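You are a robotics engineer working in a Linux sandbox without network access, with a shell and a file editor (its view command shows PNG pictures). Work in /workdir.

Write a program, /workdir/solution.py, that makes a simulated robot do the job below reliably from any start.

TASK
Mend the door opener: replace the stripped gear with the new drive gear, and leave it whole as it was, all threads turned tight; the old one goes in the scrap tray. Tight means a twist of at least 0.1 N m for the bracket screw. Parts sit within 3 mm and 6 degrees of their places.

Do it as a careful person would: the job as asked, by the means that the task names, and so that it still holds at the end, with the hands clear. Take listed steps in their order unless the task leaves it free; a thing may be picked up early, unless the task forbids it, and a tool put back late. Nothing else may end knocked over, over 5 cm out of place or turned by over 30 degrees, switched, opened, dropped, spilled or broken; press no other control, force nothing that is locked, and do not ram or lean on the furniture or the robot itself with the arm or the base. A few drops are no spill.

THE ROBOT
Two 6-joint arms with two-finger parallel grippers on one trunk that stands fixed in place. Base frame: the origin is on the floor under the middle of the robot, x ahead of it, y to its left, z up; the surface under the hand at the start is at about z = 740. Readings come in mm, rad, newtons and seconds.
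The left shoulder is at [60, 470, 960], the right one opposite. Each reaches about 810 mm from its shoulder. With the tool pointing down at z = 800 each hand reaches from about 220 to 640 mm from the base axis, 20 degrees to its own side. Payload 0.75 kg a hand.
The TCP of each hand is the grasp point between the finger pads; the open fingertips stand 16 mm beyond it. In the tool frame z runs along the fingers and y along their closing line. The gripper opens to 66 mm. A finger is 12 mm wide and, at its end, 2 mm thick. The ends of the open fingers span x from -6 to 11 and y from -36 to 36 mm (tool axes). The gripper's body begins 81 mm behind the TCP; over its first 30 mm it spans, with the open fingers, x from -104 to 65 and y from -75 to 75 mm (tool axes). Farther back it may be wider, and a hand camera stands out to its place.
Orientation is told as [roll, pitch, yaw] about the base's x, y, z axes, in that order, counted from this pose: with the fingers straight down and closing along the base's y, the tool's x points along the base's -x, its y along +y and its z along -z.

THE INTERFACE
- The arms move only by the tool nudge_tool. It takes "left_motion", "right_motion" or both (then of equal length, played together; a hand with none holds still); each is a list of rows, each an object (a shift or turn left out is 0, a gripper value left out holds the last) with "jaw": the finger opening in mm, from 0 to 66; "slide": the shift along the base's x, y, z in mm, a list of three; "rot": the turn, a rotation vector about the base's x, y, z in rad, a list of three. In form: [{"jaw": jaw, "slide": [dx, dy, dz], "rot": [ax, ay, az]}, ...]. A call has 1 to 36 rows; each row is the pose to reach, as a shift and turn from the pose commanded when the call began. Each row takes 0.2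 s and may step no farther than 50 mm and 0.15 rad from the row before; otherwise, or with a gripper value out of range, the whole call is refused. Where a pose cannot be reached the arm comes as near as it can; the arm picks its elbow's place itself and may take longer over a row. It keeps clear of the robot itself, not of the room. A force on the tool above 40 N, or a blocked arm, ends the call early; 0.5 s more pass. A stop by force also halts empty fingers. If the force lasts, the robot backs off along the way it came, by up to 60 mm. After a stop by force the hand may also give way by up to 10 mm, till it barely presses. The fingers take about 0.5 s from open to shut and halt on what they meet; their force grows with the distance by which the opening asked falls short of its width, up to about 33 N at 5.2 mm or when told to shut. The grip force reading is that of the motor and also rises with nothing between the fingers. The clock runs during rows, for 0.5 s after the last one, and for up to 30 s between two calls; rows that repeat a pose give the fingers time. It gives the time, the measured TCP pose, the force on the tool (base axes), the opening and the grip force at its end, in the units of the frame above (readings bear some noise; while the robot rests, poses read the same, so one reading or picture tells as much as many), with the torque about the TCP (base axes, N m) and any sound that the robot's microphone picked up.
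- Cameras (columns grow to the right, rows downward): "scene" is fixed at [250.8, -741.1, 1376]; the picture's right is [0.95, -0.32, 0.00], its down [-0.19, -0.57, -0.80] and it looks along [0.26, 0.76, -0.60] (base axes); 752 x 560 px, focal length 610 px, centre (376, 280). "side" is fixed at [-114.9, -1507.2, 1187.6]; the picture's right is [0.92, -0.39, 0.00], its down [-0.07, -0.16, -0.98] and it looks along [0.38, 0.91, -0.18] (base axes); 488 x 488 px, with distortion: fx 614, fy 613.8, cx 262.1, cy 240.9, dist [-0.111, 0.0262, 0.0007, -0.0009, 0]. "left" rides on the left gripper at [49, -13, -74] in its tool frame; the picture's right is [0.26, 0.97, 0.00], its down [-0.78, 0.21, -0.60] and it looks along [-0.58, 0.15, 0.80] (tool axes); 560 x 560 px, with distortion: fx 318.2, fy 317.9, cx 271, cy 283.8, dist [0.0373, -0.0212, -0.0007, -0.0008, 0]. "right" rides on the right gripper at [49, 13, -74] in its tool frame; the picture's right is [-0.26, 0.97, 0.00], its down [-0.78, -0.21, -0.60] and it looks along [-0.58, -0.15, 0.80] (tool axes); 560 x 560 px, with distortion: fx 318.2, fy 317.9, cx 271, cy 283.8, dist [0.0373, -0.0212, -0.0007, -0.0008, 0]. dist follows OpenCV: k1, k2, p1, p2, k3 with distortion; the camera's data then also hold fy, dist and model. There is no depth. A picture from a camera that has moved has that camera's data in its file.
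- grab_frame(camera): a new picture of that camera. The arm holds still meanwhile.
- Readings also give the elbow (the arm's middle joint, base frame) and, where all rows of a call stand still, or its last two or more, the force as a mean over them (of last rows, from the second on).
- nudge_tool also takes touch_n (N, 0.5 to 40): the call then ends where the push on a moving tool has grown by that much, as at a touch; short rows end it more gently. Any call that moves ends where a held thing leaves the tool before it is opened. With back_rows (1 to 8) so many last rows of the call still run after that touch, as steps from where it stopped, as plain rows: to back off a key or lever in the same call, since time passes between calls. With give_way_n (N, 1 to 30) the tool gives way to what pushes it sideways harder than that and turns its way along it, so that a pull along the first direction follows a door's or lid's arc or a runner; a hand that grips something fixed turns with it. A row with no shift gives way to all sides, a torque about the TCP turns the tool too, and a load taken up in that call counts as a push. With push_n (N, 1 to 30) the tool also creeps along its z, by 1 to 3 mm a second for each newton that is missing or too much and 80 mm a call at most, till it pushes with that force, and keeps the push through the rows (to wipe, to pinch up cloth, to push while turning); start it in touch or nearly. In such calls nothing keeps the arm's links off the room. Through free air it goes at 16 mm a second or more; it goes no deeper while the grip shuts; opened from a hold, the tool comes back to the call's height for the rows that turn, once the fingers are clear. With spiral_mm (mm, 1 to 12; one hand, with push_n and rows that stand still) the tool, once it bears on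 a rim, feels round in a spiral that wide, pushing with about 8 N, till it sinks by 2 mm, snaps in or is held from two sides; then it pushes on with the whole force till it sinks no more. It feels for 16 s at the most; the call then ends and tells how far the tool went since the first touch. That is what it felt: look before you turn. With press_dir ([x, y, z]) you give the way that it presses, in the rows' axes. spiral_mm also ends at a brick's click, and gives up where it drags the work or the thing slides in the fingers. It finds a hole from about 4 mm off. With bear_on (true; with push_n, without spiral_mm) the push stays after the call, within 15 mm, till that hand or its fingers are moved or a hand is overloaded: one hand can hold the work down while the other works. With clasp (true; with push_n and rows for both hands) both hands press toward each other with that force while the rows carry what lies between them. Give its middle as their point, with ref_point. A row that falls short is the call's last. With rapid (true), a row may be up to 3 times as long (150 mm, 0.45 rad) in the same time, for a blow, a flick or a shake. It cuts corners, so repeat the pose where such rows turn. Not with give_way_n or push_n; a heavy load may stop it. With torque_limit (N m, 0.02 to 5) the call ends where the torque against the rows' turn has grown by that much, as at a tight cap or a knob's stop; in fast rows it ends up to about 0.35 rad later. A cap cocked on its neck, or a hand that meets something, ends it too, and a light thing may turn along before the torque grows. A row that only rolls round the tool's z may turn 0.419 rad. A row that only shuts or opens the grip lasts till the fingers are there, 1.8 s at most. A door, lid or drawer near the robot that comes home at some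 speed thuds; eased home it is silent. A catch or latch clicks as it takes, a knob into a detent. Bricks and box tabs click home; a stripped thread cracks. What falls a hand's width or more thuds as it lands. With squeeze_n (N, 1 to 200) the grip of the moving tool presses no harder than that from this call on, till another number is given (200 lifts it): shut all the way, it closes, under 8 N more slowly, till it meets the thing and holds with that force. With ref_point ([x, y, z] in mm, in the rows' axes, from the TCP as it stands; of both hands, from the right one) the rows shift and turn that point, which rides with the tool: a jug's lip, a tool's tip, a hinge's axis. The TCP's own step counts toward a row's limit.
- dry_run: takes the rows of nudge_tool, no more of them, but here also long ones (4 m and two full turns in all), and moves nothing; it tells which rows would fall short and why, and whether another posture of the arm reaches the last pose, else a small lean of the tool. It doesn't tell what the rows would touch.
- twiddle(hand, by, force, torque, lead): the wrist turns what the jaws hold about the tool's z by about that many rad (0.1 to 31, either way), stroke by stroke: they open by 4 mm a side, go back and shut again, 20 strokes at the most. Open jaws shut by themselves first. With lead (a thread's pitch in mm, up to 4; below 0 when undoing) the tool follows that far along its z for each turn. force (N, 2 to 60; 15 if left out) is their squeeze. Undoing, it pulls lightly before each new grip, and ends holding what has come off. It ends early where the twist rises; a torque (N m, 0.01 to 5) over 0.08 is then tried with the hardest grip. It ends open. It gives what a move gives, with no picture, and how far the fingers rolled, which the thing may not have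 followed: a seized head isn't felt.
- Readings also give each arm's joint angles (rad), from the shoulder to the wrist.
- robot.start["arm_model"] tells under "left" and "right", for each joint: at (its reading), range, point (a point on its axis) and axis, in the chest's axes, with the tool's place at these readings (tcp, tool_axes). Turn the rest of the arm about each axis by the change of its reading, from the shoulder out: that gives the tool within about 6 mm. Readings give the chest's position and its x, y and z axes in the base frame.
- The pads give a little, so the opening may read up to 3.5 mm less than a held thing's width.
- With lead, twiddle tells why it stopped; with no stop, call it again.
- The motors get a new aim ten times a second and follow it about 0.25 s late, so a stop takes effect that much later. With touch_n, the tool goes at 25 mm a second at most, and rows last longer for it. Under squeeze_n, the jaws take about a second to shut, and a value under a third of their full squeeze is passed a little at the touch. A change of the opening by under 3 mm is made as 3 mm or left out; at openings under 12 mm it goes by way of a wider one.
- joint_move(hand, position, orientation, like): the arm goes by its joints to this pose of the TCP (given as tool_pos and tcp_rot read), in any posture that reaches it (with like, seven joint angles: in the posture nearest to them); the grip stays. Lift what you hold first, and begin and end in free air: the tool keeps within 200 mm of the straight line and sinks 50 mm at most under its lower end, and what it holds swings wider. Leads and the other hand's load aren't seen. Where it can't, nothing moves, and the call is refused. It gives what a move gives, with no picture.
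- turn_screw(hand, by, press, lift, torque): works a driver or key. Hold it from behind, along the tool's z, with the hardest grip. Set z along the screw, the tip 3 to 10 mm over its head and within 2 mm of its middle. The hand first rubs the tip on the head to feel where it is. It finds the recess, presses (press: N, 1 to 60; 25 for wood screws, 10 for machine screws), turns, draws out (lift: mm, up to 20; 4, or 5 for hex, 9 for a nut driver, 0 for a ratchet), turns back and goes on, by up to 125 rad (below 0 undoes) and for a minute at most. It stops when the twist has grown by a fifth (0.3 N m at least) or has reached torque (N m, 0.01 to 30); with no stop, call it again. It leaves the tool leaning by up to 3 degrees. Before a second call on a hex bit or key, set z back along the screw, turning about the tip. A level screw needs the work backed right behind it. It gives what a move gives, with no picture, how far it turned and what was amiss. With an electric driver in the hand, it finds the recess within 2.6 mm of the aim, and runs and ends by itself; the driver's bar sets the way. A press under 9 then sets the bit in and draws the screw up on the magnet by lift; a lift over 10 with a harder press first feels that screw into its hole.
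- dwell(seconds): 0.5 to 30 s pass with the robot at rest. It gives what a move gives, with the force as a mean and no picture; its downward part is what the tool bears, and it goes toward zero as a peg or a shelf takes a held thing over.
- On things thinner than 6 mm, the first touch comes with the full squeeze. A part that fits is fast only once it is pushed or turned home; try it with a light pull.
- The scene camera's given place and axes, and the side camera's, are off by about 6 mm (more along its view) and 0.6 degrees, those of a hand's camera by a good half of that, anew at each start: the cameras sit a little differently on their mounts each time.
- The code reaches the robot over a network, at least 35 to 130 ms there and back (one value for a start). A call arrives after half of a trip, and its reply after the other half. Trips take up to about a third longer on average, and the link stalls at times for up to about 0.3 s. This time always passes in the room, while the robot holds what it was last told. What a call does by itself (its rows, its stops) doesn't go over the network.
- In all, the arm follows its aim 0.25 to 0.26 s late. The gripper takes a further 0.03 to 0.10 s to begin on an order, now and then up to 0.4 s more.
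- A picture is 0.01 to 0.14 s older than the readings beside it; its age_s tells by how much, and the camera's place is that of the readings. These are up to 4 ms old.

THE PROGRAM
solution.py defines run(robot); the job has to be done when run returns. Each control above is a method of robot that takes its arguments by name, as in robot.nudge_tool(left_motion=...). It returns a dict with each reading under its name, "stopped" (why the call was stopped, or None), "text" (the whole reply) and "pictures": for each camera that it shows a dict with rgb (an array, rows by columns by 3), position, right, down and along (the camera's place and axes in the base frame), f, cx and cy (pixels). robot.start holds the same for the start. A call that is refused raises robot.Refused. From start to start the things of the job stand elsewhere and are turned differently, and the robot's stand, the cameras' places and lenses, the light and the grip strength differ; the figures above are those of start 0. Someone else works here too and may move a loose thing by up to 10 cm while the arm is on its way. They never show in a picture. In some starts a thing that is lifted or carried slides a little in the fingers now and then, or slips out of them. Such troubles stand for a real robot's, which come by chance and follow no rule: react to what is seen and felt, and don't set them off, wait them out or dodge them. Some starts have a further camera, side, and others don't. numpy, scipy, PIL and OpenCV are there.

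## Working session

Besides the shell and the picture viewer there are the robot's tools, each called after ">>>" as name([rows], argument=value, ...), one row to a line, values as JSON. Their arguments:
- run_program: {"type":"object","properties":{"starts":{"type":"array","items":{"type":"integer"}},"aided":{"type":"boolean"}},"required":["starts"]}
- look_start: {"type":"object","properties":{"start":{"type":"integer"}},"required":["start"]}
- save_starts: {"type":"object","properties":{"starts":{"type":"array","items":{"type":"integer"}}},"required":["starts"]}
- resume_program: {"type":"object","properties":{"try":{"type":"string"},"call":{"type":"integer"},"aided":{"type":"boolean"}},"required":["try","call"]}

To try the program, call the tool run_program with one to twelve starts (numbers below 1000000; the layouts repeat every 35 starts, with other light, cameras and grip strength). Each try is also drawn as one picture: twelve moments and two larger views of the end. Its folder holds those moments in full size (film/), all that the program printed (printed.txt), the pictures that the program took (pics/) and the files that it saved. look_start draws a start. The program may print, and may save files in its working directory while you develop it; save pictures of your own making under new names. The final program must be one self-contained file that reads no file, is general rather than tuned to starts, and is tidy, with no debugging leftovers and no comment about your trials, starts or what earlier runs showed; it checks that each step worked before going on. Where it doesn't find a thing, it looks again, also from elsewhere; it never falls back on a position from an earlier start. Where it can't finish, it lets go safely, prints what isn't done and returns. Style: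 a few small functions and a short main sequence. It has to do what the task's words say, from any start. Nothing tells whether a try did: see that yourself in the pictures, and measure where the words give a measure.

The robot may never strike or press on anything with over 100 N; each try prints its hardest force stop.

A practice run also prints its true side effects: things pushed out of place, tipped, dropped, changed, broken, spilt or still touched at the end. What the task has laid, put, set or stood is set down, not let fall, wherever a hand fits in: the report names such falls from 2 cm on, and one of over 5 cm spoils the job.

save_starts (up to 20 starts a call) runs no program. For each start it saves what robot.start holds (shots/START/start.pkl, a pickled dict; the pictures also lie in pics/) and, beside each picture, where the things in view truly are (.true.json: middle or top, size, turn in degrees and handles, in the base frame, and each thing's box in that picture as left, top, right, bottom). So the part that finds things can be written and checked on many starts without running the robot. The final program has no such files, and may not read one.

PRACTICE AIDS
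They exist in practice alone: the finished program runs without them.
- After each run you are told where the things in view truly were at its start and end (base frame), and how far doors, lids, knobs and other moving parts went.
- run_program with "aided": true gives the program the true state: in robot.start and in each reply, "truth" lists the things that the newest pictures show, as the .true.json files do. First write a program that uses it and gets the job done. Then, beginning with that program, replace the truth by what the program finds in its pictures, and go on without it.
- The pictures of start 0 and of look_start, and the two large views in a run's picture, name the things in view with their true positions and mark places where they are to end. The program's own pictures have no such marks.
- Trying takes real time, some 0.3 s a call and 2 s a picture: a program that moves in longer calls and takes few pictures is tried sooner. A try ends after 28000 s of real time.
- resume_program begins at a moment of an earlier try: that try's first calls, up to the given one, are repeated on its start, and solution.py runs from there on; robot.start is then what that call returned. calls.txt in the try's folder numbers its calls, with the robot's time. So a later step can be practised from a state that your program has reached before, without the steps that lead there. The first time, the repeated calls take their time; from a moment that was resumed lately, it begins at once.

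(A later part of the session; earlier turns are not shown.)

```bash
cd /workdir/dev; ls; ls p; wc -l p/*; ls /workdir/runs | tail -15
```

```text
a.png
b.png
ba0.py
ba1.py
core.py
core_old.py
dr.sh
e1.py
e10.py
e11.py
e12.py
e13.py
e14.py
e15.py
e16.py
e17.py
e18.py
e19.py
e2.py
e20.py
e21.py
e22.py
e3.py
e4.py
e5.py
e6.py
e7.py
e8.py
e9.py
ed.py
f0.py
f1.py
f2.py
final_058.py
fits.pkl
fs.py
g1.py
g10.py
g11.py
g12.py
g13.py
g14.py
g15.py
g16.py
g17.py
g18.py
g19.py
g2.py
g3.py
g4.py
g5.py
g6.py
g7.py
g8.py
g9.py
harness.py
hist.py
k1.py
k2.py
kin.py
la.py
last.py
lg.py
mk.py
mp.py
nt.py
p
p_050
p_052
p_057
p_061
p_068
plot.py
s1.png
s2.png
s3.png
sid.py
sl.py
sm.py
sw.py
t1.py
t2.py
t3.py
t4.py
t5.py
t6.py
t7.py
t8.py
t9.py
tl.sh
tool.py
tr.py
util.py
v2.py
v3.py
vis.py
vw.py
x.py
x1.py
x2.py
x20.py
x21.py
x30.py
x31.py
x32.py
x_ins.py
xlib.py
a_vision.py
b_things.py
c_arm.py
d_bench.py
e_move.py
f_carry.py
g_screws.py
h_driver.py
harness.py
y_main.py
z_run.py
  304 p/a_vision.py
   99 p/b_things.py
  340 p/c_arm.py
  119 p/d_bench.py
   75 p/e_move.py
  160 p/f_carry.py
   67 p/g_screws.py
  161 p/h_driver.py
  116 p/harness.py
   60 p/y_main.py
   23 p/z_run.py
 1524 total
071_start109
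071_start128
071_start137
072_start107
072_start109
072_start120
072_start128
072_start137
072_start143
072_start148
072_start152
072_start154
072_start159
072_start167
072_start173
```

```bash
cd /workdir/dev/p; cat a_vision.py b_things.py
```

```text
"""Replace the stripped drive gear of the door opener.

Lengths are in mm, angles in rad, poses are 4 x 4 matrices in the base frame.
"""
import copy
import itertools

import cv2
import numpy as np
from numpy.linalg import inv, norm
from scipy.spatial.transform import Rotation

TABLE = 740
UP = np.array([0., 0, 1])
DOWN = np.diag([-1., 1., -1.])


class Failed(Exception):
    """A step did not work."""


class Missed(Failed):
    """An attempt went wrong in a way that another one may mend."""


class Stuck(Missed):
    """A part does not come off the shaft."""


# ---------------------------------------------------------------- poses

def turn(v):
    return Rotation.from_rotvec(v).as_matrix()


def turn_of(R):
    return Rotation.from_matrix(R).as_rotvec()


def pose(p=(0, 0, 0), R=np.eye(3)):
    T = np.eye(4)
    T[:3, :3], T[:3, 3] = R, p
    return T


def apply(T, P):
    return np.asarray(P, float) @ T[:3, :3].T + T[:3, 3]


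def gap_to(A, B):
    """The shift and turn that take pose A to pose B."""
    return np.r_[B[:3, 3] - A[:3, 3], turn_of(B[:3, :3] @ A[:3, :3].T)]


def moved(T, d):
    return pose(T[:3, 3] + d[:3], turn(d[3:]) @ T[:3, :3])


def raised(T, dz):
    return pose(UP * dz) @ T


def heading(v):
    return np.arctan2(v[1], v[0])


def lean(T):
    return np.arccos(min(abs(T[2, 2]), 1))


def level(p, yaw=0.):
    return pose(p, turn(UP * yaw))


def flat(T):
    return level(T[:3, 3], heading(T[:, 0]))


def spun(T, yaw):
    """The pose T turned about its own axis to face that way."""
    return T @ level((0, 0, 0), heading(T[:3, :2].T @ [np.cos(yaw), np.sin(yaw), 0]))


def pointing(yaw, tilt=0.):
    """Axes of a hand that points down, tilted toward the heading yaw."""
    return turn(UP * yaw) @ turn([0, -tilt, 0]) @ DOWN


def first(option):
    return option[0]


def spread(*sigma):
    return np.diag(np.square(np.array(sigma, float)))


# ---------------------------------------------------------------- pictures

MAP = np.stack(np.meshgrid(np.arange(150, 800, 2.), np.arange(-700, 700, 2.)), -1)


class View:
    """A picture (red, green, blue, and how far it is from dark grey) with the pose of its camera."""

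    def __init__(self, picture, T=None):
        rgb = np.asarray(picture['rgb'], np.float32)
        self.rgb = np.dstack([rgb, 1.5 * rgb.max(2) - rgb.min(2)])
        self.img = cv2.GaussianBlur(self.rgb, (0, 0), .8)
        self.f = np.array([picture['f'], picture.get('fy', picture['f'])])
        self.c = np.array([picture['cx'], picture['cy']]) - .5
        self.dist = np.array(picture.get('dist', np.zeros(5)), float)
        axes = turn(turn_of(np.array([picture['right'], picture['down'], picture['along']]).T))
        self.T = pose(picture['position'], axes) if T is None else T
        self.hidden = np.zeros(self.rgb.shape[:2], np.uint8)

    def coarser(self, p, grain):
        """This view with pixels of at least grain mm at the point p."""
        size = min(round(len(self.rgb) * norm(p - self.T[:3, 3]) / self.f[0] / grain), len(self.rgb))
        view, k = copy.copy(self), size / len(self.rgb)
        view.rgb, view.hidden = (cv2.resize(a, None, fx=k, fy=k, interpolation=cv2.INTER_AREA)
                                 for a in (self.rgb, self.hidden))
        view.img, view.f, view.c = cv2.GaussianBlur(view.rgb, (0, 0), 1.), self.f * k, (self.c + .5) * k - .5
        return view

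    def project(self, P):
        q = (P - self.T[:3, 3]) @ self.T[:3, :3]
        x, y = np.moveaxis(q[..., :2] / np.maximum(q[..., 2:], 1.), -1, 0)
        k1, k2, p1, p2, _ = self.dist
        r = np.minimum(x * x + y * y, 2.)
        g = 1 + k1 * r + k2 * r * r
        return self.c + self.f * np.stack([x * g + 2 * p1 * x * y + p2 * (r + 2 * x * x),
                                           y * g + 2 * p2 * x * y + p1 * (r + 2 * y * y)], -1)

    def ray(self, u):
        K = np.array([[self.f[0], 0, self.c[0]], [0, self.f[1], self.c[1]], [0, 0, 1]])
        d = self.T[:3, :3] @ np.r_[cv2.undistortPoints(np.array([[u]], float), K, self.dist).ravel(), 1]
        return d / norm(d)

    def colour(self, u):
        m = np.asarray(u, np.float32)
        return cv2.remap(self.img, m[..., 0], m[..., 1], cv2.INTER_LINEAR, borderMode=cv2.BORDER_REPLICATE)

    def shows(self, u):
        h, w = self.hidden.shape
        x, y = np.clip(u[..., 0], 0, w - 1).astype(int), np.clip(u[..., 1], 0, h - 1).astype(int)
        return (x > 2) & (x < w - 3) & (y > 2) & (y < h - 3) & (self.hidden[y, x] == 0)

    def without(self, P):
        """This view with all that lies behind the points P left out."""
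        view, hull = copy.copy(self), cv2.convexHull(np.clip(self.project(P), -3000, 3000).astype(np.int32))
        view.hidden = cv2.polylines(cv2.fillConvexPoly(self.hidden.copy(), hull, 1), [hull], True, 1, 9)
        return view

    def plan(self, z):
        """Red, green and blue on the map's cells at the height z; zero where nothing is seen."""
        u = self.project(np.dstack([MAP, np.full(MAP.shape[:2], z)]))
        return np.moveaxis(self.colour(u)[..., :3] * self.shows(u)[..., None], -1, 0)

    def patches(self, colour, z, size, bridge=6):
        """Level poses of the patches of a colour that measure about size at the height z."""
        mask = cv2.morphologyEx(colour(*self.plan(z)).astype(np.uint8), cv2.MORPH_OPEN, np.ones((3, 3)))
        mask = cv2.morphologyEx(mask, cv2.MORPH_CLOSE, np.ones((bridge // 2, bridge // 2)))
        for contour in cv2.findContours(mask, cv2.RETR_EXTERNAL, cv2.CHAIN_APPROX_SIMPLE)[0]:
            middle, sides, angle = cv2.minAreaRect(MAP[contour[:, 0, 1], contour[:, 0, 0]].astype(np.float32))
            ratio = np.sort(sides) / np.sort(size)
            if ratio.min() > .55 and ratio.max() < 1.9:
                yield level([*middle, z], np.radians(angle + 90 * (sides[0] > sides[1])))


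def red(r, g, b):
    return r > 2.1 * g + 5


def blue(r, g, b):
    return b > 1.25 * r + 8


def yellow(r, g, b):
    return (g > .76 * r) & (b < .55 * g) & (r > 80)


def brown(r, g, b):
    return (r > 1.15 * g) & (r < 1.9 * g) & (g > 1.1 * b) & (r > 35)


def white(r, g, b):
    return (b > .55 * r) & (b > 1.7 * np.median(b[brown(r, g, b)]))


def grey(r, g, b):
    return (r < 1.25 * b) & (b < 1.25 * r) & ~white(r, g, b)


# ---------------------------------------------------------------- outlines
# One row for each sample of an edge: point, tangent, outward direction, the colour that the inside
# has more of, and the height of the wall below the edge.

BLUE, RED, WOOD, PALE = np.array([[-1, 0, 1, 0], [1, -1, 0, 0], [.8, .4, -.7, 0], [.7, .5, -.4, 0]])
WHITE, LIGHT, DARK = np.array([[0, .3, .7, 0], [.33, .33, .33, 0], [0, 0, 0, -1]])


def line(a, b, out, cue, wall=0., step=5.):
    a, b = np.array(a, float), np.array(b, float)
    n = max(2, int(norm(b - a) / step))
    return np.hstack([a + np.outer((np.arange(n) + .5) / n, b - a),
                      np.tile(np.r_[(b - a) / norm(b - a), out, cue, wall], (n, 1))])


def ring(r, z, cue, wall=0., n=24, at=(0, 0)):
    a = np.arange(n) * 2 * np.pi / n
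    out = np.stack([np.cos(a), np.sin(a), 0 * a], 1)
    return np.hstack([out * r + [*at, z], np.cross(UP, out), out, np.tile(np.r_[cue, wall], (n, 1))])


def turned(*profile):
    """Points on a round body, from pairs of radius and height."""
    return np.vstack([ring(r, z, LIGHT, n=12)[:, :3] for r, z in profile])


def oblong(x, y, z, cue, wall=0., corner=0., step=5.):
    return np.vstack([line((s * x, corner - y, z), (s * x, y - corner, z), (s, 0, 0), cue, wall, step) for s in (-1, 1)]
                     + [line((corner - x, s * y, z), (x - corner, s * y, z), (0, s, 0), cue, wall, step) for s in (-1, 1)])


def toothed(root, tip, count, z, cue, wall):
    a = (np.arange(count)[:, None] + [-.375, -.15, .15, .375]).ravel() * 2 * np.pi / count
    P = np.c_[np.c_[np.cos(a), np.sin(a)] * np.tile([root, tip, tip, root], count)[:, None], np.full(len(a), z)]
    return np.vstack([line(p, q, np.cross(q - p, UP) / norm(q - p), cue, wall) for p, q in zip(P, np.roll(P, -1, 0))])


def placed(E, T):
    return np.hstack([apply(T, E[:, :3]), E[:, 3:6] @ T[:3, :3].T, E[:, 6:9] @ T[:3, :3].T, E[:, 9:]])


def lay(view, E, T):
    """The points of the outline E that bound it in this view, their pixels and outward normals."""
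    P = E[:, :3].copy()
    P[:, 2] -= E[:, 13] * (np.sum((apply(inv(T), view.T[:3, 3]) - P) * E[:, 6:9], 1) > 0)
    u, along, out = (view.project(apply(T, P + d)) for d in (0, E[:, 3:6] * .1, E[:, 6:9] * .1))
    n = (along - u)[:, ::-1] * [1, -1]
    return P, u, n * (np.sign(np.sum(n * (out - u), 1)) / (norm(n, axis=1) + 1e-9))[:, None]


def match(view, E, u, n, reach, least):
    """How far along its normal each sample meets a fitting edge, and how clear that is."""
    d = np.arange(-reach - 2, reach + 2.01, .5)
    probe = u[:, None] + d[:, None] * n[:, None]
    side = (n[:, ::-1] * [1, -1])[:, None]
    c = sum(np.einsum('ndk,nk->nd', view.colour(probe + k * side), E[:, 9:13]) for k in (-1.5, 0, 1.5)) / 3
    s = (c[:, :-6] - c[:, 6:]) * view.shows(probe[:, 3:-3])
    a, b, c, d = s[:, :-2], s[:, 1:-1], s[:, 2:], d[4:-4]
    peak = (b >= a) & (b >= c) & (a > 0) & (c > 0) & (b > least)
    best = np.arange(len(s)), np.argmax(peak * b * np.exp(-.35 * (d / reach) ** 2), 1)
    a, b, c = a[best], b[best], c[best]
    return d[best[1]] + .25 * (a - c) / np.minimum(a - 2 * b + c, -1e-6), peak[best] * np.minimum(b / (3 * least), 1)


def fit(view, E, expected, pivot, doubt, guess=None, reaches=(10, 7, 5, 3, 2, 2), least=7):
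    """Fit an outline's pose to a view. Gives the pose, the share that matches, and the doubt left."""
    T = expected if guess is None else guess
    local, prior = apply(inv(expected), pivot), inv(doubt)
    for reach in reaches:
        P, u, n = lay(view, E, T)
        seen = view.shows(u)
        if seen.sum() < max(6, .15 * len(E)):
            return expected, 0., doubt
        P, u, n = P[seen], u[seen], n[seen]
        off, w = match(view, E[seen], u, n, reach, least)
        goal = u + off[:, None] * n
        for scale in (reach / 2, reach / 3, reach / 4):
            X, c = apply(T, P), apply(T, local)
            u = view.project(X)
            r = np.sum((goal - u) * n, 1)
            g = np.stack([np.sum((view.project(X + e * .1) - u) * n, 1) * 10 for e in np.eye(3)], 1)
            J, W = np.hstack([g, np.cross(X - c, g)]), .5 * w / (1 + (r / max(scale, .6)) ** 2) ** 2
            H = J.T @ (J * W[:, None]) + prior
            d = np.linalg.solve(H, J.T @ (W * r) - prior @ np.r_[c - pivot, gap_to(expected, T)[3:]])
            T = pose(c + d[:3], turn(d[3:])) @ pose(-c) @ T
    return T, np.average((w > 0) & (abs(r) < 1.2), weights=1 / (((n @ n.T) ** 8).sum(1) + 10)), inv(H)


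def sweep(view, E, T, span, step=3, count=3):
    """The likeliest poses among those that T gives when it is swung about the camera."""
    _, u, n = lay(view, E, T)
    seen = view.shows(u)
    if seen.sum() < 6:
        return [T]
    g = np.arange(-span, span + 1, step)
    shifts = np.stack(np.meshgrid(g, g), -1).reshape(-1, 1, 2)
    at = u + shifts
    s = np.einsum('snk,nk->sn', view.colour(at - 4 * n) - view.colour(at + 4 * n), E[:, 9:13])
    score = (np.clip(s, -15, 40) * view.shows(at) / (((n @ n.T) ** 8 * seen).sum(1) + 10)).sum(1)
    middle, eye, poses = u[seen].mean(0), view.T[:3, 3], []
    for _ in range(count):
        best = shifts[np.argmax(score), 0]
        score[norm(shifts[:, 0] - best, axis=1) < 9] = -np.inf
        poses.append(pose(eye, turn(np.cross(view.ray(middle), view.ray(middle + best)))) @ pose(-eye) @ T)
    return poses


def best_fit(fits):
    return max(fits, key=lambda f: f[1], default=(None, 0.))


# ---------------------------------------------------------------- the things
# Each frame has its origin in the middle of the thing's underside; the opener's lies under its shaft.

PLATE = np.vstack([
    line((-60.3, -90, 18), (-60.3, 200, 18), (-1, 0, 0), BLUE, 2),
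    line((-60, -90.1, 18), (105, -90.1, 18), (0, -1, 0), BLUE, 2, 4),
    line((-60, 200.9, 18), (105, 200.9, 18), (0, 1, 0), BLUE, 2, 4),
    line((105.1, -90, 48.7), (105.1, 120, 48.7), (1, 0, 0), BLUE),
    line((-75.5, -105, 13), (-75.5, 216, 13), (-1, 0, 0), WOOD, 0, 6),
    line((-75, -105.4, 13), (119, -105.4, 13), (0, -1, 0), WOOD, 0, 6),
    line((-75, 216.3, 13), (119, 216.3, 13), (0, 1, 0), WOOD, 0, 6)])
BRACKET = oblong(20, 72, 3.5, BLUE, 3.5, step=2)
BRACKET = BRACKET[abs(BRACKET[:, 1]) > 43]
POSTS = np.vstack([ring(3, 71, -LIGHT, n=12, at=(0, y)) for y in (-58, 58)])
SCREWS = {'left': (0, 58, 77.5), 'right': (0, -58, 77.5)}
HEAD = ring(5.4, 0, -BLUE, n=16)
FITTINGS = np.vstack([ring(13, 85, -BLUE), *(placed(HEAD, pose(p)) for p in SCREWS.values())])
HOLE = ring(4.5, 0, -LIGHT, n=16)
PINCH = np.array([2., 0, 10])
HOLSTER = pose((0, -60, 5))


class Thing:
    """What a thing looks like, how it is held, and where it is."""
    grain, bridge, turns, phases, sure, shown, play = .1, 6, 2, (0,), .6, .5, .14
    detail, standoff, T, held, misses, fell = None, 15, None, None, 0, False

    def __init__(self, name, size, edges, colour, mark, **more):
        self.name, self.edges, self.colour, self.mark = name, edges, colour, np.array(mark)
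        x, y, z = np.array(size) / [2, 2, 1]
        self.patch, self.height, self.boxes, self.round = size[:2], z, [(-x, -y, 0, x, y, z)], x == y
        self.hull = turned((x, 0), (x, z / 2), (x / 2, z)) if self.round else list(itertools.product((-x, x), (-y, y), (0, z)))
        self.bulk = np.array([(a * x, b * y, 0) for a in (-1, 0, 1) for b in (-1, -.5, 0, .5, 1)
                              if not self.round or a * a + b * b < 1.3])
        self.__dict__.update(more)

    def fit(self, view, T, shift, tilt, reaches=(10, 7, 5, 3, 2, 2), axes=np.eye(3), height=0):
        """The pose near T that fits best, and how well. Shift and tilt are the doubts along and about the axes."""
        edges, grain = self.detail if self.detail and max(shift) < 5 else (self.edges, self.grain)
        view, axes = view.coarser(T[:3, 3], grain), np.kron(np.eye(2), axes)
        doubt = axes @ spread(*shift, *tilt, .1) @ axes.T
        found, good, _ = best_fit(fit(view, edges, T @ level((0, 0, 0), phase), apply(T, UP * height), doubt,
                                      reaches=reaches) for phase in self.phases)
        if self.round:
            found = found @ level((0, 0, 0), -heading((inv(T) @ found)[:, 0]))
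        return found, good * min(1, view.shows(lay(view, edges, found)[1]).mean() / self.shown)

    def guesses(self, view, z):
        """Poses at the height z that the patches of the thing's colour suggest."""
        for patch in view.patches(self.colour, z + self.mark[2], self.patch, self.bridge):
            for yaw in np.linspace(0, 2 * np.pi, 1 if self.round else self.turns, endpoint=False):
                T = patch @ level((0, 0, 0), yaw) @ pose(-self.mark)
                yield T if self.round else level(sweep(view, self.edges, T, 21, count=1)[0][:3, 3], heading(T[:, 0]))

    def search(self, view, z=TABLE, near=None, radius=np.inf):
        """The best fit of the thing, upright at the height z."""
        guesses = [T for T in self.guesses(view, z) if near is None or norm((T - near)[:2, 3]) < radius]
        if near is not None:
            guesses = [T for T in guesses if self.round or T[:2, 0] @ near[:2, 0] > 0]
            guesses += [pose((x, y, 0)) @ near for x, y in ((0, 0), (18, 18), (18, -18), (-18, 18), (-18, -18))]
        return best_fit(self.fit(view, T, (20, 20, 6), (.02, .02)) for T in guesses)

    def aslant(self, view, near):
        """The best fit of the thing, tilted any way, about the level pose near."""
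        tilts = [np.zeros(3), *.4 * ring(1, 0, LIGHT, n=8)[:, :3]]
        T, _ = best_fit(self.fit(view, near @ pose(R=turn(tilt)), (8, 8, 12), (.15, .15)) for tilt in tilts)
        return self.fit(view, T, (4, 4, 8), (.15, .15))

    def grips(self):
        """Poses of the hand in the frame of the thing: tilted more and more about the closing line."""
        ways = [(0, 1)] if self.round else [(side * np.pi / 2, sign) for side in (-1, 1) for sign in (-1, 1)]
        return [pose(UP * self.pinch, pointing(yaw, sign * tilt)) @ pose(-PINCH)
                for yaw, sign in ways for tilt in np.arange(0, .6 if self.round else .36, .07)]


def make_things():
    bore = ring(6.3, 30, -LIGHT, n=12)
    gear = dict(mark=(0, 0, 12), grain=1.5, seat=34, pinch=22, width=28.4,
                detail=(np.vstack([bore, ring(28.2, 13.5, -LIGHT, n=32)]), .6))
    holes = [ring(3.2, 70, -LIGHT, n=8, at=(0, y)) for y in (5, 55)]
    return dict(
        opener=Thing('opener', (40, 144, 0), np.vstack([PLATE, placed(BRACKET, pose(UP * 72))]), blue, (0, 0, 77),
                     bridge=70, sure=.5,
                     boxes=[(-76, -106, 0, 119, 217, 20), (98, -90, 0, 108, 200, 50), (0, 85, 0, 90, 200, 92),
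                            (-55, 95, 0, -5, 195, 55), (-22, -72, 0, 22, 72, 82), (-25, -25, 0, 25, 25, 119)]),
        cap=Thing('shaft cap', (25, 25, 17), ring(11.45, 17, RED, 17), red, (0, 0, 12),
                  grain=.5, seat=102, pinch=11, width=22.4),
        sprocket=Thing('sprocket', (48, 48, 17), toothed(20, 25.7, 12, 4, DARK, 4), grey, (0, 0, 3),
                       grain=.6, phases=(0, .13, .26, .39), seat=85, pinch=12.5, width=22.4),
        bracket=Thing('bracket', (40, 144, 14), BRACKET, blue, (0, 0, 5),
                      grain=.4, bridge=30, play=.02, seat=72, pinch=4, width=39.8),
        old=Thing('stripped gear', (71, 71, 30), ring(34, 13, WOOD, 13, 48), yellow, **gear),
        new=Thing('new gear', (71, 71, 30), np.vstack([bore, ring(34, 13, WHITE, 13, 48)]), white, **gear),
        tray=Thing('scrap tray', (110, 130, 28), oblong(55, 65, 28, RED, 28, 14), red, (0, 0, 20), grain=1.5, turns=1,
                   shown=.4, standoff=130),
        block=Thing('screwdriver block', (70, 162, 70), np.vstack([oblong(35, 81, 70, PALE, 0, 3), *holes]), yellow,
                    (0, -60, 197), patch=(34, 34), turns=24, grain=1, sure=.7, shown=.9),
        driver=Thing('screwdriver', (44, 44, 207), None, yellow, (0, 0, 195), width=24, play=.1,
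                     bulk=np.outer(np.arange(0, 200, 20), UP), hull=turned((10, 97), (16, 110), (16, 135))))
```

```bash
cd /workdir/dev/p; cat c_arm.py d_bench.py
```

```text
# ---------------------------------------------------------------- the arms

TIPS = np.array([3.5, 0, 16])
FINGERS = np.array([(2, 28, 8, 9), (2, -28, 8, 9), (2, 0, 8, 9), (0, 38, -30, 22), (0, -38, -30, 22)], float)
BODY = np.array([(0, 50, -85, 28), (0, -50, -85, 28), (47, 0, -84, 25), (-80, 0, -105, 28), (-45, 0, -110, 28),
                 (0, 0, -135, 45), (0, 0, -195, 42)], float)


def finger_outline(gap):
    parts = []
    for s in (-1, 1):
        near, far = np.array([8.9, s * (gap / 2 + 1.3), 16]), np.array([-1.2, s * gap / 2, 16])
        back, flank = np.array([-14.7, s * 4.1, -40]), np.array([4., s * 9.05, -20])
        parts += [line(far + [1, 0, 0], far + [9, 0, 0], (0, -s, 0), -LIGHT, 0, .5),
                  line(far + .05 * back, far + .9 * back, (0, -s, 0), -LIGHT, 0, 2.5),
                  line(near + .1 * flank, near + .8 * flank, (1, 0, .5), -LIGHT, 0, 1.6)]
    return np.vstack(parts)


def finger_bulk(gap, side):
    corners = np.array([(-1.2, 0, 16), (8.9, 0, 16), (8.9, 1.5, 16), (-27, 7, -55), (17, 7, -55), (18, 24, -30),
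                        (-20, 40, -45)])
    return (corners + [0, gap / 2, 0]) * [1, side, 1]


class Arm:
    """An arm's model, that model's errors as learnt from pictures, and the arm's moves."""
    JOINTS = [0, 1, 3, 4, 5, 6]
    FRICTION = np.array([.003, .015, .003, .002, .002, .002])
    REACH, LOWEST = 592, 1.2

    def __init__(self, bench, name):
        self.bench, self.name, self.side = bench, name, 1 if name == 'left' else -1
        model, chest = bench.now['arm_model'][name], np.array(bench.now['chest position'])
        self.zero, axes, points = (np.array(model[key])[self.JOINTS] for key in ('at', 'axis', 'point'))
        self.axes, self.points = axes / norm(axes, axis=1)[:, None], points + chest
        self.rest = pose(model['tcp'] + chest, turn(turn_of(np.transpose(model['tool_axes']))))
        self.shoulder = self.points[1]
        self.picture = bench.now['pictures'][name]
        self.mount = inv(self.reading()) @ View(self.picture).T
        self.bias, self.doubt = np.zeros(9), spread(.02, .04, .04, .06, .05, .02, 10, 10, 4)
        self.sag, self.seen_at = np.array([0, .018, .006, 0, 0, 0]), self.joints()
        self.aim, self.load = None, None
        self.home = pose((300, 400 * self.side, 1060), pointing(0))

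    def get(self, key):
        return np.array(self.bench.now[f'{self.name}_{key}'])

    def joints(self):
        return self.get('joint angles')[self.JOINTS]

    def wrist(self):
        return self.joints()[5] * np.sign(self.axes[5] @ self.rest[:3, 2])

    def reading(self):
        return pose(self.get('tool_pos'), Rotation.from_euler('xyz', self.get('tcp_rot')).as_matrix() @ DOWN)

    def forward(self, q):
        """The model's tool pose and Jacobian at the joint angles q."""
        T, axes, points = np.eye(4), [], []
        for axis, point, R in zip(self.axes, self.points, turn(self.axes * (q - self.zero)[:, None])):
            axes.append(T[:3, :3] @ axis)
            points.append(apply(T, point))
            T = T @ pose(point - R @ point, R)
        T = T @ self.rest
        return T, np.vstack([np.cross(axes, T[:3, 3] - points).T, np.transpose(axes)])

    def reading_at(self, q):
        return self.forward(q)[0] @ inv(self.forward(self.joints())[0]) @ self.reading()

    @staticmethod
    def without(J, joint, gap):
        """The turns of the other joints that close the gap; the tool's lean gives way."""
        weight = np.array([1, 1, 1, 30, 30, 30.])
        return np.linalg.lstsq(np.delete(J, joint, 1) * weight[:, None], gap * weight, rcond=None)[0]

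    def joints_at(self, reading, q):
        T = reading @ inv(self.reading()) @ self.forward(self.joints())[0]
        for _ in range(60):
            now, J = self.forward(q)
            d = np.linalg.solve(J, gap_to(now, T))
            if q[2] + d[2] < .1:
                d = np.insert(self.without(J, 2, gap_to(now, T) - J[:, 2] * (.1 - q[2])), 2, .1 - q[2])
            q = q + d / max(1., abs(d).max() / .3)
            if abs(d).max() < 1e-5:
                break
        return q

    def true(self, q=None):
        """Where the tool really is at the joint readings q."""
        return pose(self.bias[6:]) @ self.reading_at((self.joints() if q is None else q) + self.bias[:6])

    def solve(self, T, q, shoulder=None):
        """Joint readings near q for the true pose T, if need be with the shoulder's angle given."""
        q = self.joints_at(pose(-self.bias[6:]) @ T, q + self.bias[:6]) - self.bias[:6]
        if shoulder is not None or q[1] > self.LOWEST:
            q[1] = shoulder or self.LOWEST
            for _ in range(4):
                q += np.insert(self.without(self.forward(q + self.bias[:6])[1], 1, gap_to(self.true(q), T)), 1, 0)
        return q

    # seeing

    def calibrate(self, least):
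        """Correct the camera's mount from the outline of the fingers."""
        view, E = View(self.bench.picture(self.name), self.mount), finger_outline(self.get('finger_gap'))
        T, good, _ = best_fit(fit(view, E, np.eye(4), PINCH, spread(5, 5, 5, .005, .005, .005), pose(p), (7, 5, 3, 2, 2), 4)
                              for p in itertools.product(range(-10, 11, 4), repeat=3))
        say('calibrate', self.name, T[:3, 3], good)  #D
        if good > least:
            self.mount = inv(T) @ self.mount
        return good > least

    def masked(self, tool, load):
        """The last picture as a view from this pose of the tool, less what the fingers and the load hide."""
        view = View(self.picture, tool @ self.mount)
        for side in (-1, 1):
            view = view.without(apply(tool, finger_bulk(self.get('finger_gap'), side)))
        return view.without(apply(tool @ load.held, load.hull)) if load else view

    def view(self, of_load=False):
        """A new picture. Where it shows the opener, that corrects the arm's model."""
        self.picture, where = self.bench.picture(self.name), self.bench.opener.T
        located = where is not None and self.locate(self.masked(self.true(), self.load), self.bench.landmarks(), where)
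        view = self.masked(self.true(), None if of_load else self.load)
        view.located = located
        self.bench.note(self, view)  #D
        return view

    def locate(self, view, E, where):
        q, tool = self.joints(), self.true()
        drift = .0005 + abs(q - self.seen_at)[[0, 1, 2, 2, 2, 5]] * [.012, .012, .012, .012, .012, .0024]
        doubt = self.doubt + spread(*drift, .2, .2, .2)
        H = np.hstack([self.forward(q + self.bias[:6])[1], np.eye(6)[:, :3]])
        S = H @ doubt @ H.T + spread(.1, .1, .1, .001, .001, .001)
        guesses = sweep(view, E, where, 60, 3, 4) if np.trace(S[:3, :3]) > 16 else []
        T, good, left = best_fit(fit(view, E, where, tool[:3, 3], S, guess) for guess in guesses + [where])
        target, gain = where @ inv(T) @ tool, doubt @ H.T @ inv(S)
        say('  locate', self.name, gap_to(tool, target)[:3], np.degrees(gap_to(tool, target)[3:]), good, np.sqrt(np.diag(left))[:3])  #D
        if good < min(.42 + .015 * norm((target - tool)[:3, 3]), .75):
            return False
        for _ in range(3):
            self.bias = self.bias + gain @ gap_to(self.true(), target)
        self.doubt, self.seen_at = doubt - gain @ (S - left) @ gain.T, q
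        return True

    # planning

    def stretch(self, T):
        """From the shoulder to the wrist."""
        return T[:3, 3] - 200 * T[:3, 2] - self.shoulder

    def twist(self, T):
        """The hand's yaw, counted from the arm's own heading."""
        return heading(turn(-UP * heading(self.stretch(T))) @ np.cross(T[:3, 1], UP))

    def between(self, A, B, shares):
        """Poses on the straight way from A to B, turning the way that the wrist can."""
        yaw = UP * (self.twist(B) - self.twist(A) + heading(self.stretch(B)) - heading(self.stretch(A)))
        rest = turn_of(turn(-yaw) @ B[:3, :3] @ A[:3, :3].T)
        return [pose(A[:3, 3] * (1 - s) + B[:3, 3] * s, turn(yaw * s) @ turn(rest * s) @ A[:3, :3]) for s in shares]

    def within_reach(self, T, spare=12):
        v = self.stretch(T)
        excess = 1 - np.sqrt((self.REACH - spare) ** 2 - v[2] ** 2) / norm(v[:2])
        return pose(-max(excess, 0) * v * [1, 1, 0]) @ T

    def clearance(self, T, whole=True):
        """How far the forearm and the hand stay from all things; if whole, also the fingers and their load."""
        v = self.stretch(T)
        rise = UP - v * v[2] / (v @ v)
        elbow = v / 2 + rise / norm(rise) * np.sqrt(max(303 ** 2 - v @ v / 4, 0))
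        balls = np.vstack([BODY, FINGERS]) if whole else BODY
        if whole and self.load:
            balls = np.vstack([balls, np.pad(apply(self.load.held, self.load.bulk), ((0, 0), (0, 1)))])
        P = np.vstack([apply(T, balls[:, :3]), self.shoulder + np.linspace(v, elbow, 7)])
        return (self.bench.distance(P, self.load) - np.r_[balls[:, 3], np.full(7, 32)]).min()

    def margins(self, T, whole=True):
        return np.array([self.clearance(T, whole), 3 * (self.REACH - norm(self.stretch(T)))])

    def room(self, T, whole=True):
        return self.margins(T, whole).min()

    def over(self, T, least=30):
        """The lowest pose above T from which the hand can move sideways."""
        return next((raised(T, h) for h in range(least, 220, 5) if self.clearance(raised(T, h)) > 10), raised(T, least))

    def route(self, A, B):
        """The lowest clear way from A to B."""
        best, enough = (-np.inf, None), np.minimum(np.minimum(self.margins(A), self.margins(B)) - 1, 15)
        for z in range(TABLE + 40, 1120, 30):
            stops = [A, *(self.within_reach(raised(T, z - T[2, 3])) for T in (A, B) if T[2, 3] < z), B]
            room = min((self.margins(T) - enough).min() for P, Q in zip(stops, stops[1:])
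                       for T in self.between(P, Q, np.linspace(0, 1, 3 + int(norm(gap_to(P, Q)[:3]) / 20))))
            best = max(best, (room, stops), key=first)
            if room >= 0:
                break
        say('  route', self.name, [T[:3, 3].round() for T in best[1]], 'room', best[0], enough)  #D
        return best[1][1:]

    # moving

    def sync(self):
        """Command the pose that the arm is in, so that the commanded pose is known."""
        self.aim = self.reading_at(self.joints() - self.sag)
        self.bench.call('joint_move', hand=self.name, position=self.aim[:3, 3].tolist(),
                        orientation=Rotation.from_matrix(self.aim[:3, :3] @ DOWN).as_euler('xyz').tolist(),
                        like=np.insert(self.joints(), 2, 0).tolist())

    def send(self, steps, jaw=None, **options):
        """Play shifts and turns from the commanded pose. Tells whether they ran to their end."""
        grip = {} if jaw is None else {'jaw': jaw}
        rows = [dict(slide=d[:3].tolist(), rot=d[3:].tolist(), **grip) for d in steps]
        reply = self.bench.call('nudge_tool', **{self.name + '_motion': rows}, **options)
        stopped = reply['stopped'] or 'out of reach' in reply['text']
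        self.aim = moved(self.aim, steps[-1])
        if stopped:
            say('STOPPED', stopped, self.true()[:3, 3], self.get('finger_gap'))  #D
            self.sync()
        return not stopped

    def go(self, T, step=25., stiff=False, free=True):
        """Move straight to the true pose T, leading each joint by its sag and friction."""
        start, now = self.joints(), self.true()
        half = self.between(now, T, [.5])[0]
        n = int(max(1, np.ceil(norm(gap_to(now, T)[:3]) / step), np.ceil(norm(gap_to(now, half)[3:]) / .055)))
        shares = np.r_[.5, 1:n, n - .3, n - .08, n] / n if n > 1 else [1]
        aims, q, way = [], start, np.zeros(6)
        for P in self.between(now, T, shares):
            last, q = q, self.solve(P, q, start[1] if stiff else None)
            way = np.clip(way + (q - last) / .004, -1, 1)
            aims.append(self.reading_at(q - self.sag + self.FRICTION * way))
        if not self.follow(aims + aims[-1:]):
            return False
        if free:
            off = self.joints() - self.joints_at(self.aim, self.joints())
            slid = (abs(way) == 1) & ((self.joints() - start) * way > .005)
            seen = np.where(slid, off + self.FRICTION * way, np.clip(self.sag, off - self.FRICTION, off + self.FRICTION))
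            self.sag = self.sag + .3 * (seen - self.sag)
        return True

    def follow(self, aims):
        d = gap_to(self.aim, aims[0])
        n = int(max(norm(d[:3]) / 45, norm(d[3:]) / .14)) + 1
        aims = [moved(self.aim, d * k / n) for k in range(1, n)] + aims
        return all(self.send([gap_to(self.aim, A) for A in aims[k:k + 24]]) for k in range(0, len(aims), 24))

    def settle(self, T, tolerance=1., tries=3):
        for _ in range(tries):
            d = gap_to(self.true(), T)
            if norm(d[:3] * [1, 1, .6]) > tolerance or norm(d[3:]) > .025:
                self.go(T, stiff=abs(self.solve(T, self.joints())[1] - self.joints()[1]) < .015)

    def travel(self, T):
        """Go to T round all that is known to stand in the way. The other arm makes room first."""
        for arm in self.bench.arms:
            if arm is not self and arm.true()[1, 3] * arm.side < 350:
                arm.travel_alone(arm.home)
        self.bench.working = self
        self.travel_alone(T)

    def travel_alone(self, T):
        for stop in self.route(self.true(), T):
            if not self.go(stop, 25 if self.load else 35):
                raise Missed(f'the {self.name} arm was stopped on its way')

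    def roll(self, angle, wait=0, sink=0, **options):
        """Wait so many rows, bear down, and turn the hand while the wrist keeps the fingertips in place."""
        steps, wrist = [np.zeros(6)] * wait, apply(self.aim, (0, 0, -200))
        for a in np.linspace(0, angle, int(abs(angle) / .4) + 2):
            T = self.aim @ level((0, 0, 0), a)
            swing = turn(np.cross(apply(T, TIPS) - wrist, apply(self.aim, TIPS) - wrist) / 216 ** 2)
            steps.append(gap_to(self.aim, pose(wrist - UP * sink, swing) @ pose(-wrist) @ T))
        return self.send(steps, **options)

    def jaw(self, gap, rows=2, **options):
        return self.send([np.zeros(6)] * rows, gap, **options)

    def holds(self):
        return abs(self.get('finger_gap') - self.load.width) < 3.2

    def check_grip(self):
        if not self.holds():
            raise Missed(f'the {self.load.name} is not in the hand')

    def land(self, point, goal, clear, depth, tolerance=.5):
        """Sink by the shoulder alone while the wrist steers a point of the hand over the goal.

        The point stays clear above the goal until it is centred; then it is led to that depth below it.
        """
        for left in range(20, -1, -1):
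            q, tool, step = self.joints(), self.true(), np.zeros(6)
            J, miss = self.forward(q + self.bias[:6])[1], goal - apply(tool, point)
            J = J[:3] + np.cross(J[3:].T, tool[:3, :3] @ point).T
            say('    land', -miss)  #D
            centred = bool(not left or norm(miss[:2]) < tolerance and -miss[2] < clear + 1.5)
            step[1] = (miss[2] - depth if centred else np.clip(miss[2] + clear, -4, 0)) / J[2, 1]
            step[3:5] = np.linalg.solve(J[:2, 3:5], miss[:2] - J[:2, 1] * step[1] if centred else .8 * miss[:2])
            aim = self.joints_at(self.aim, q)
            self.follow([self.reading_at(aim + step * share) for share in (.25, .5, .75) * centred + (1, 1, 1)])
            if self.load:
                self.check_grip()
            if centred:
                say('    landed', apply(self.true(), point) - goal, self.get('ft_force'), 20 - left)  #D
                return

    def ease(self, T, way):
        """Go up (way 1) or down to T in short steps, and rock the load where it binds. Tells whether it got there."""
        rock, left = 2, way * (T - self.true())[2, 3]
        while left > 4.5 and rock < 6 and self.holds():
            self.go(raised(T, -way * max(left - 14, -3)), 5, free=False)
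            say('   ease', gap_to(T, self.true())[:3], self.get('ft_force'))  #D
            if way * (T - self.true())[2, 3] > max(left - 4, 4.5):
                rock, y = rock + .7, self.true()[:3, 1]
                self.send([np.r_[rock * (np.cross(y, UP) * np.sin(a) + .4 * y * np.sin(2 * a)),
                                 self.load.play * (UP * np.sin(2 * a) + .3 * y * np.sin(3 * a))]
                           for a in np.linspace(0, 2 * np.pi, 17)[1:]])
                say('    rock', gap_to(T, self.true())[:3], self.get('ft_force'))  #D
            left = way * (T - self.true())[2, 3]
        self.check_grip()
        return left < 4.5

    def seek(self, T):
        """Push the load lightly down to T, and feel round for the way where it bears on a rim."""
        for _ in range(3):
            reply = self.bench.call('nudge_tool', **{self.name + '_motion': [{}, {}]}, push_n=6, spiral_mm=5,
                                    press_dir=[0, 0, -1])
            say('   seek', gap_to(T, self.true())[:3], self.get('ft_force'), str(reply['stopped'])[29:90], reply.get('heard'))  #D
            self.sync()
            self.check_grip()
            if (self.true() - T)[2, 3] < 4.5:
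                return

    def press(self, force):
        """Push down in small steps until the tool bears that force or something snaps home."""
        for _ in range(force):
            if self.get('ft_force')[2] > force or 'snap' in self.bench.heard:
                break
            self.send([np.r_[-3 * UP, 0, 0, 0]])
# ---------------------------------------------------------------- the bench

PLATFORM = 180, 838


class Bench:
    """The robot, the things before it, and the bare table as far as it has been seen."""

    def __init__(self, robot):
        self.robot, self.now, self.things = robot, robot.start, make_things()
        self.__dict__.update(self.things)
        self.left, self.right = self.arms = Arm(self, 'left'), Arm(self, 'right')
        self.working, self.heard, self.table = self.right, '', np.zeros(MAP.shape[:2], bool)

    def call(self, name, **arguments):
        reply = getattr(self.robot, name)(**arguments)
        if 'left_tool_pos' in reply:
            self.now, self.heard = reply, f"{self.heard} {reply.get('heard', '')}".strip()
        return reply

    def picture(self, camera):
        self.call('dwell', seconds=.5)
        return self.call('grab_frame', camera=camera)['pictures'][camera]

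    def distance(self, P, *ignored):
        """How far the points P are from the nearest thing, or from the robot's own platform."""
        least = norm(np.maximum(P[:, ::2] - PLATFORM, 0), axis=1)
        for thing in self.things.values():
            if thing.T is not None and thing not in ignored:
                p = ((P - thing.T[:3, 3]) @ thing.T[:3, :3])[:, None]
                low, high = np.hsplit(np.array(thing.boxes), 2)
                d = np.maximum(low - p, p - high)
                least = np.minimum(least, (norm(np.maximum(d, 0), axis=2) + np.minimum(d.max(2), 0)).min(1))
        return least

    def nearest(self, T):
        return min(self.arms, key=lambda arm: norm(T[:3, 3] - arm.shoulder))

    def holder(self):
        return next((arm for arm in self.arms if arm.load), None)

    def on_shaft(self, T):
        return norm((T - self.opener.T)[:2, 3]) < 8 and T[2, 3] > TABLE + 25

    def seat(self, part):
        return raised(self.opener.T, part.seat)

    def landmarks(self):
        """The opener's outline: with the bracket while that is on, and its fittings while the screwdriver is out."""
        if any(arm.load is self.driver for arm in self.arms):
            return np.vstack([self.opener.edges, FITTINGS])
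        return self.opener.edges if self.bracket.T is not None and self.on_shaft(self.bracket.T) else np.vstack([PLATE, POSTS])

    def scene(self):
        view = View(self.picture('scene'))
        self.note(None, view)  #D
        return view

    def lookouts(self, thing):
        """Pictures from ever more places, those nearest to the thing's last place first."""
        yield self.scene()
        places = [(arm, pose((330, y * arm.side, 1050), pointing(0, tilt)))
                  for y in (130, 400, 260) for arm in self.arms for tilt in (0, .45)]
        if thing.T is not None:
            places.sort(key=lambda place: abs(place[1][1, 3] - thing.T[1, 3]))
        for arm, T in places:
            arm.travel(T)
            yield arm.view()
            yield self.scene()

    def find(self, thing, views=(), heights=(0,)):
        """Find a thing that stands at one of these heights over the table, in these views or else in new ones."""
        for view in itertools.chain(views, self.lookouts(thing)):
            self.map_table(view)
            T, good, z = best_fit((*thing.search(view, TABLE + z), TABLE + z) for z in heights)
            say('find', thing.name, None if T is None else T[:3, 3], good)  #D
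            if good > thing.sure:
                thing.T = raised(flat(T), z - T[2, 3])
                return
        raise Failed(f'the {thing.name} was not found')

    def map_table(self, view):
        self.table |= cv2.morphologyEx(brown(*view.plan(TABLE)).astype(np.uint8), cv2.MORPH_CLOSE, np.ones((7, 7))) > 0


def orient(bench, arm):
    """Fit an arm's model to the opener from high above it. Gives that view."""
    arm.doubt = arm.doubt + spread(*[.005] * 6, 2, 2, 2)
    for shift in ((-50, 0, 290), (-90, 40, 290), (-30, -40, 290), (-70, 0, 290)):
        arm.travel(arm.within_reach(pose(apply(bench.opener.T, shift) + [0, 30 * arm.side, 0], pointing(0))))
        view = arm.view()
        if view.located:
            return view
    raise Failed(f'the {arm.name} hand does not see the opener')


def survey(bench):
    """Find all things, and fit each arm's model to the opener."""
    views = [View(bench.now['pictures']['scene'])]
    for arm in bench.arms:
        arm.sync()
        arm.go(pose([*arm.true()[:2, 3], arm.home[2, 3]], pointing(0)), 35)
        for x, y, least in ((0, 0, .9), (80, 0, .85), (40, 70, .8), (40, -70, .7)):
            arm.go(pose((x, y, 0)) @ arm.home, 35)
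            if arm.calibrate(least):
                break
        else:
            raise Failed(f'the {arm.name} camera does not see its fingers')
    views.append(bench.scene())
    bench.find(bench.opener, views)
    for part in (bench.cap, bench.sprocket, bench.bracket, bench.old):
        part.T = bench.seat(part)
    for arm in bench.arms:
        views.insert(0, orient(bench, arm))
    for view in views:
        bench.map_table(view)
    for thing in (bench.block, bench.tray, bench.new):
        bench.find(thing, views)
    bench.driver.T = bench.block.T @ HOLSTER
```

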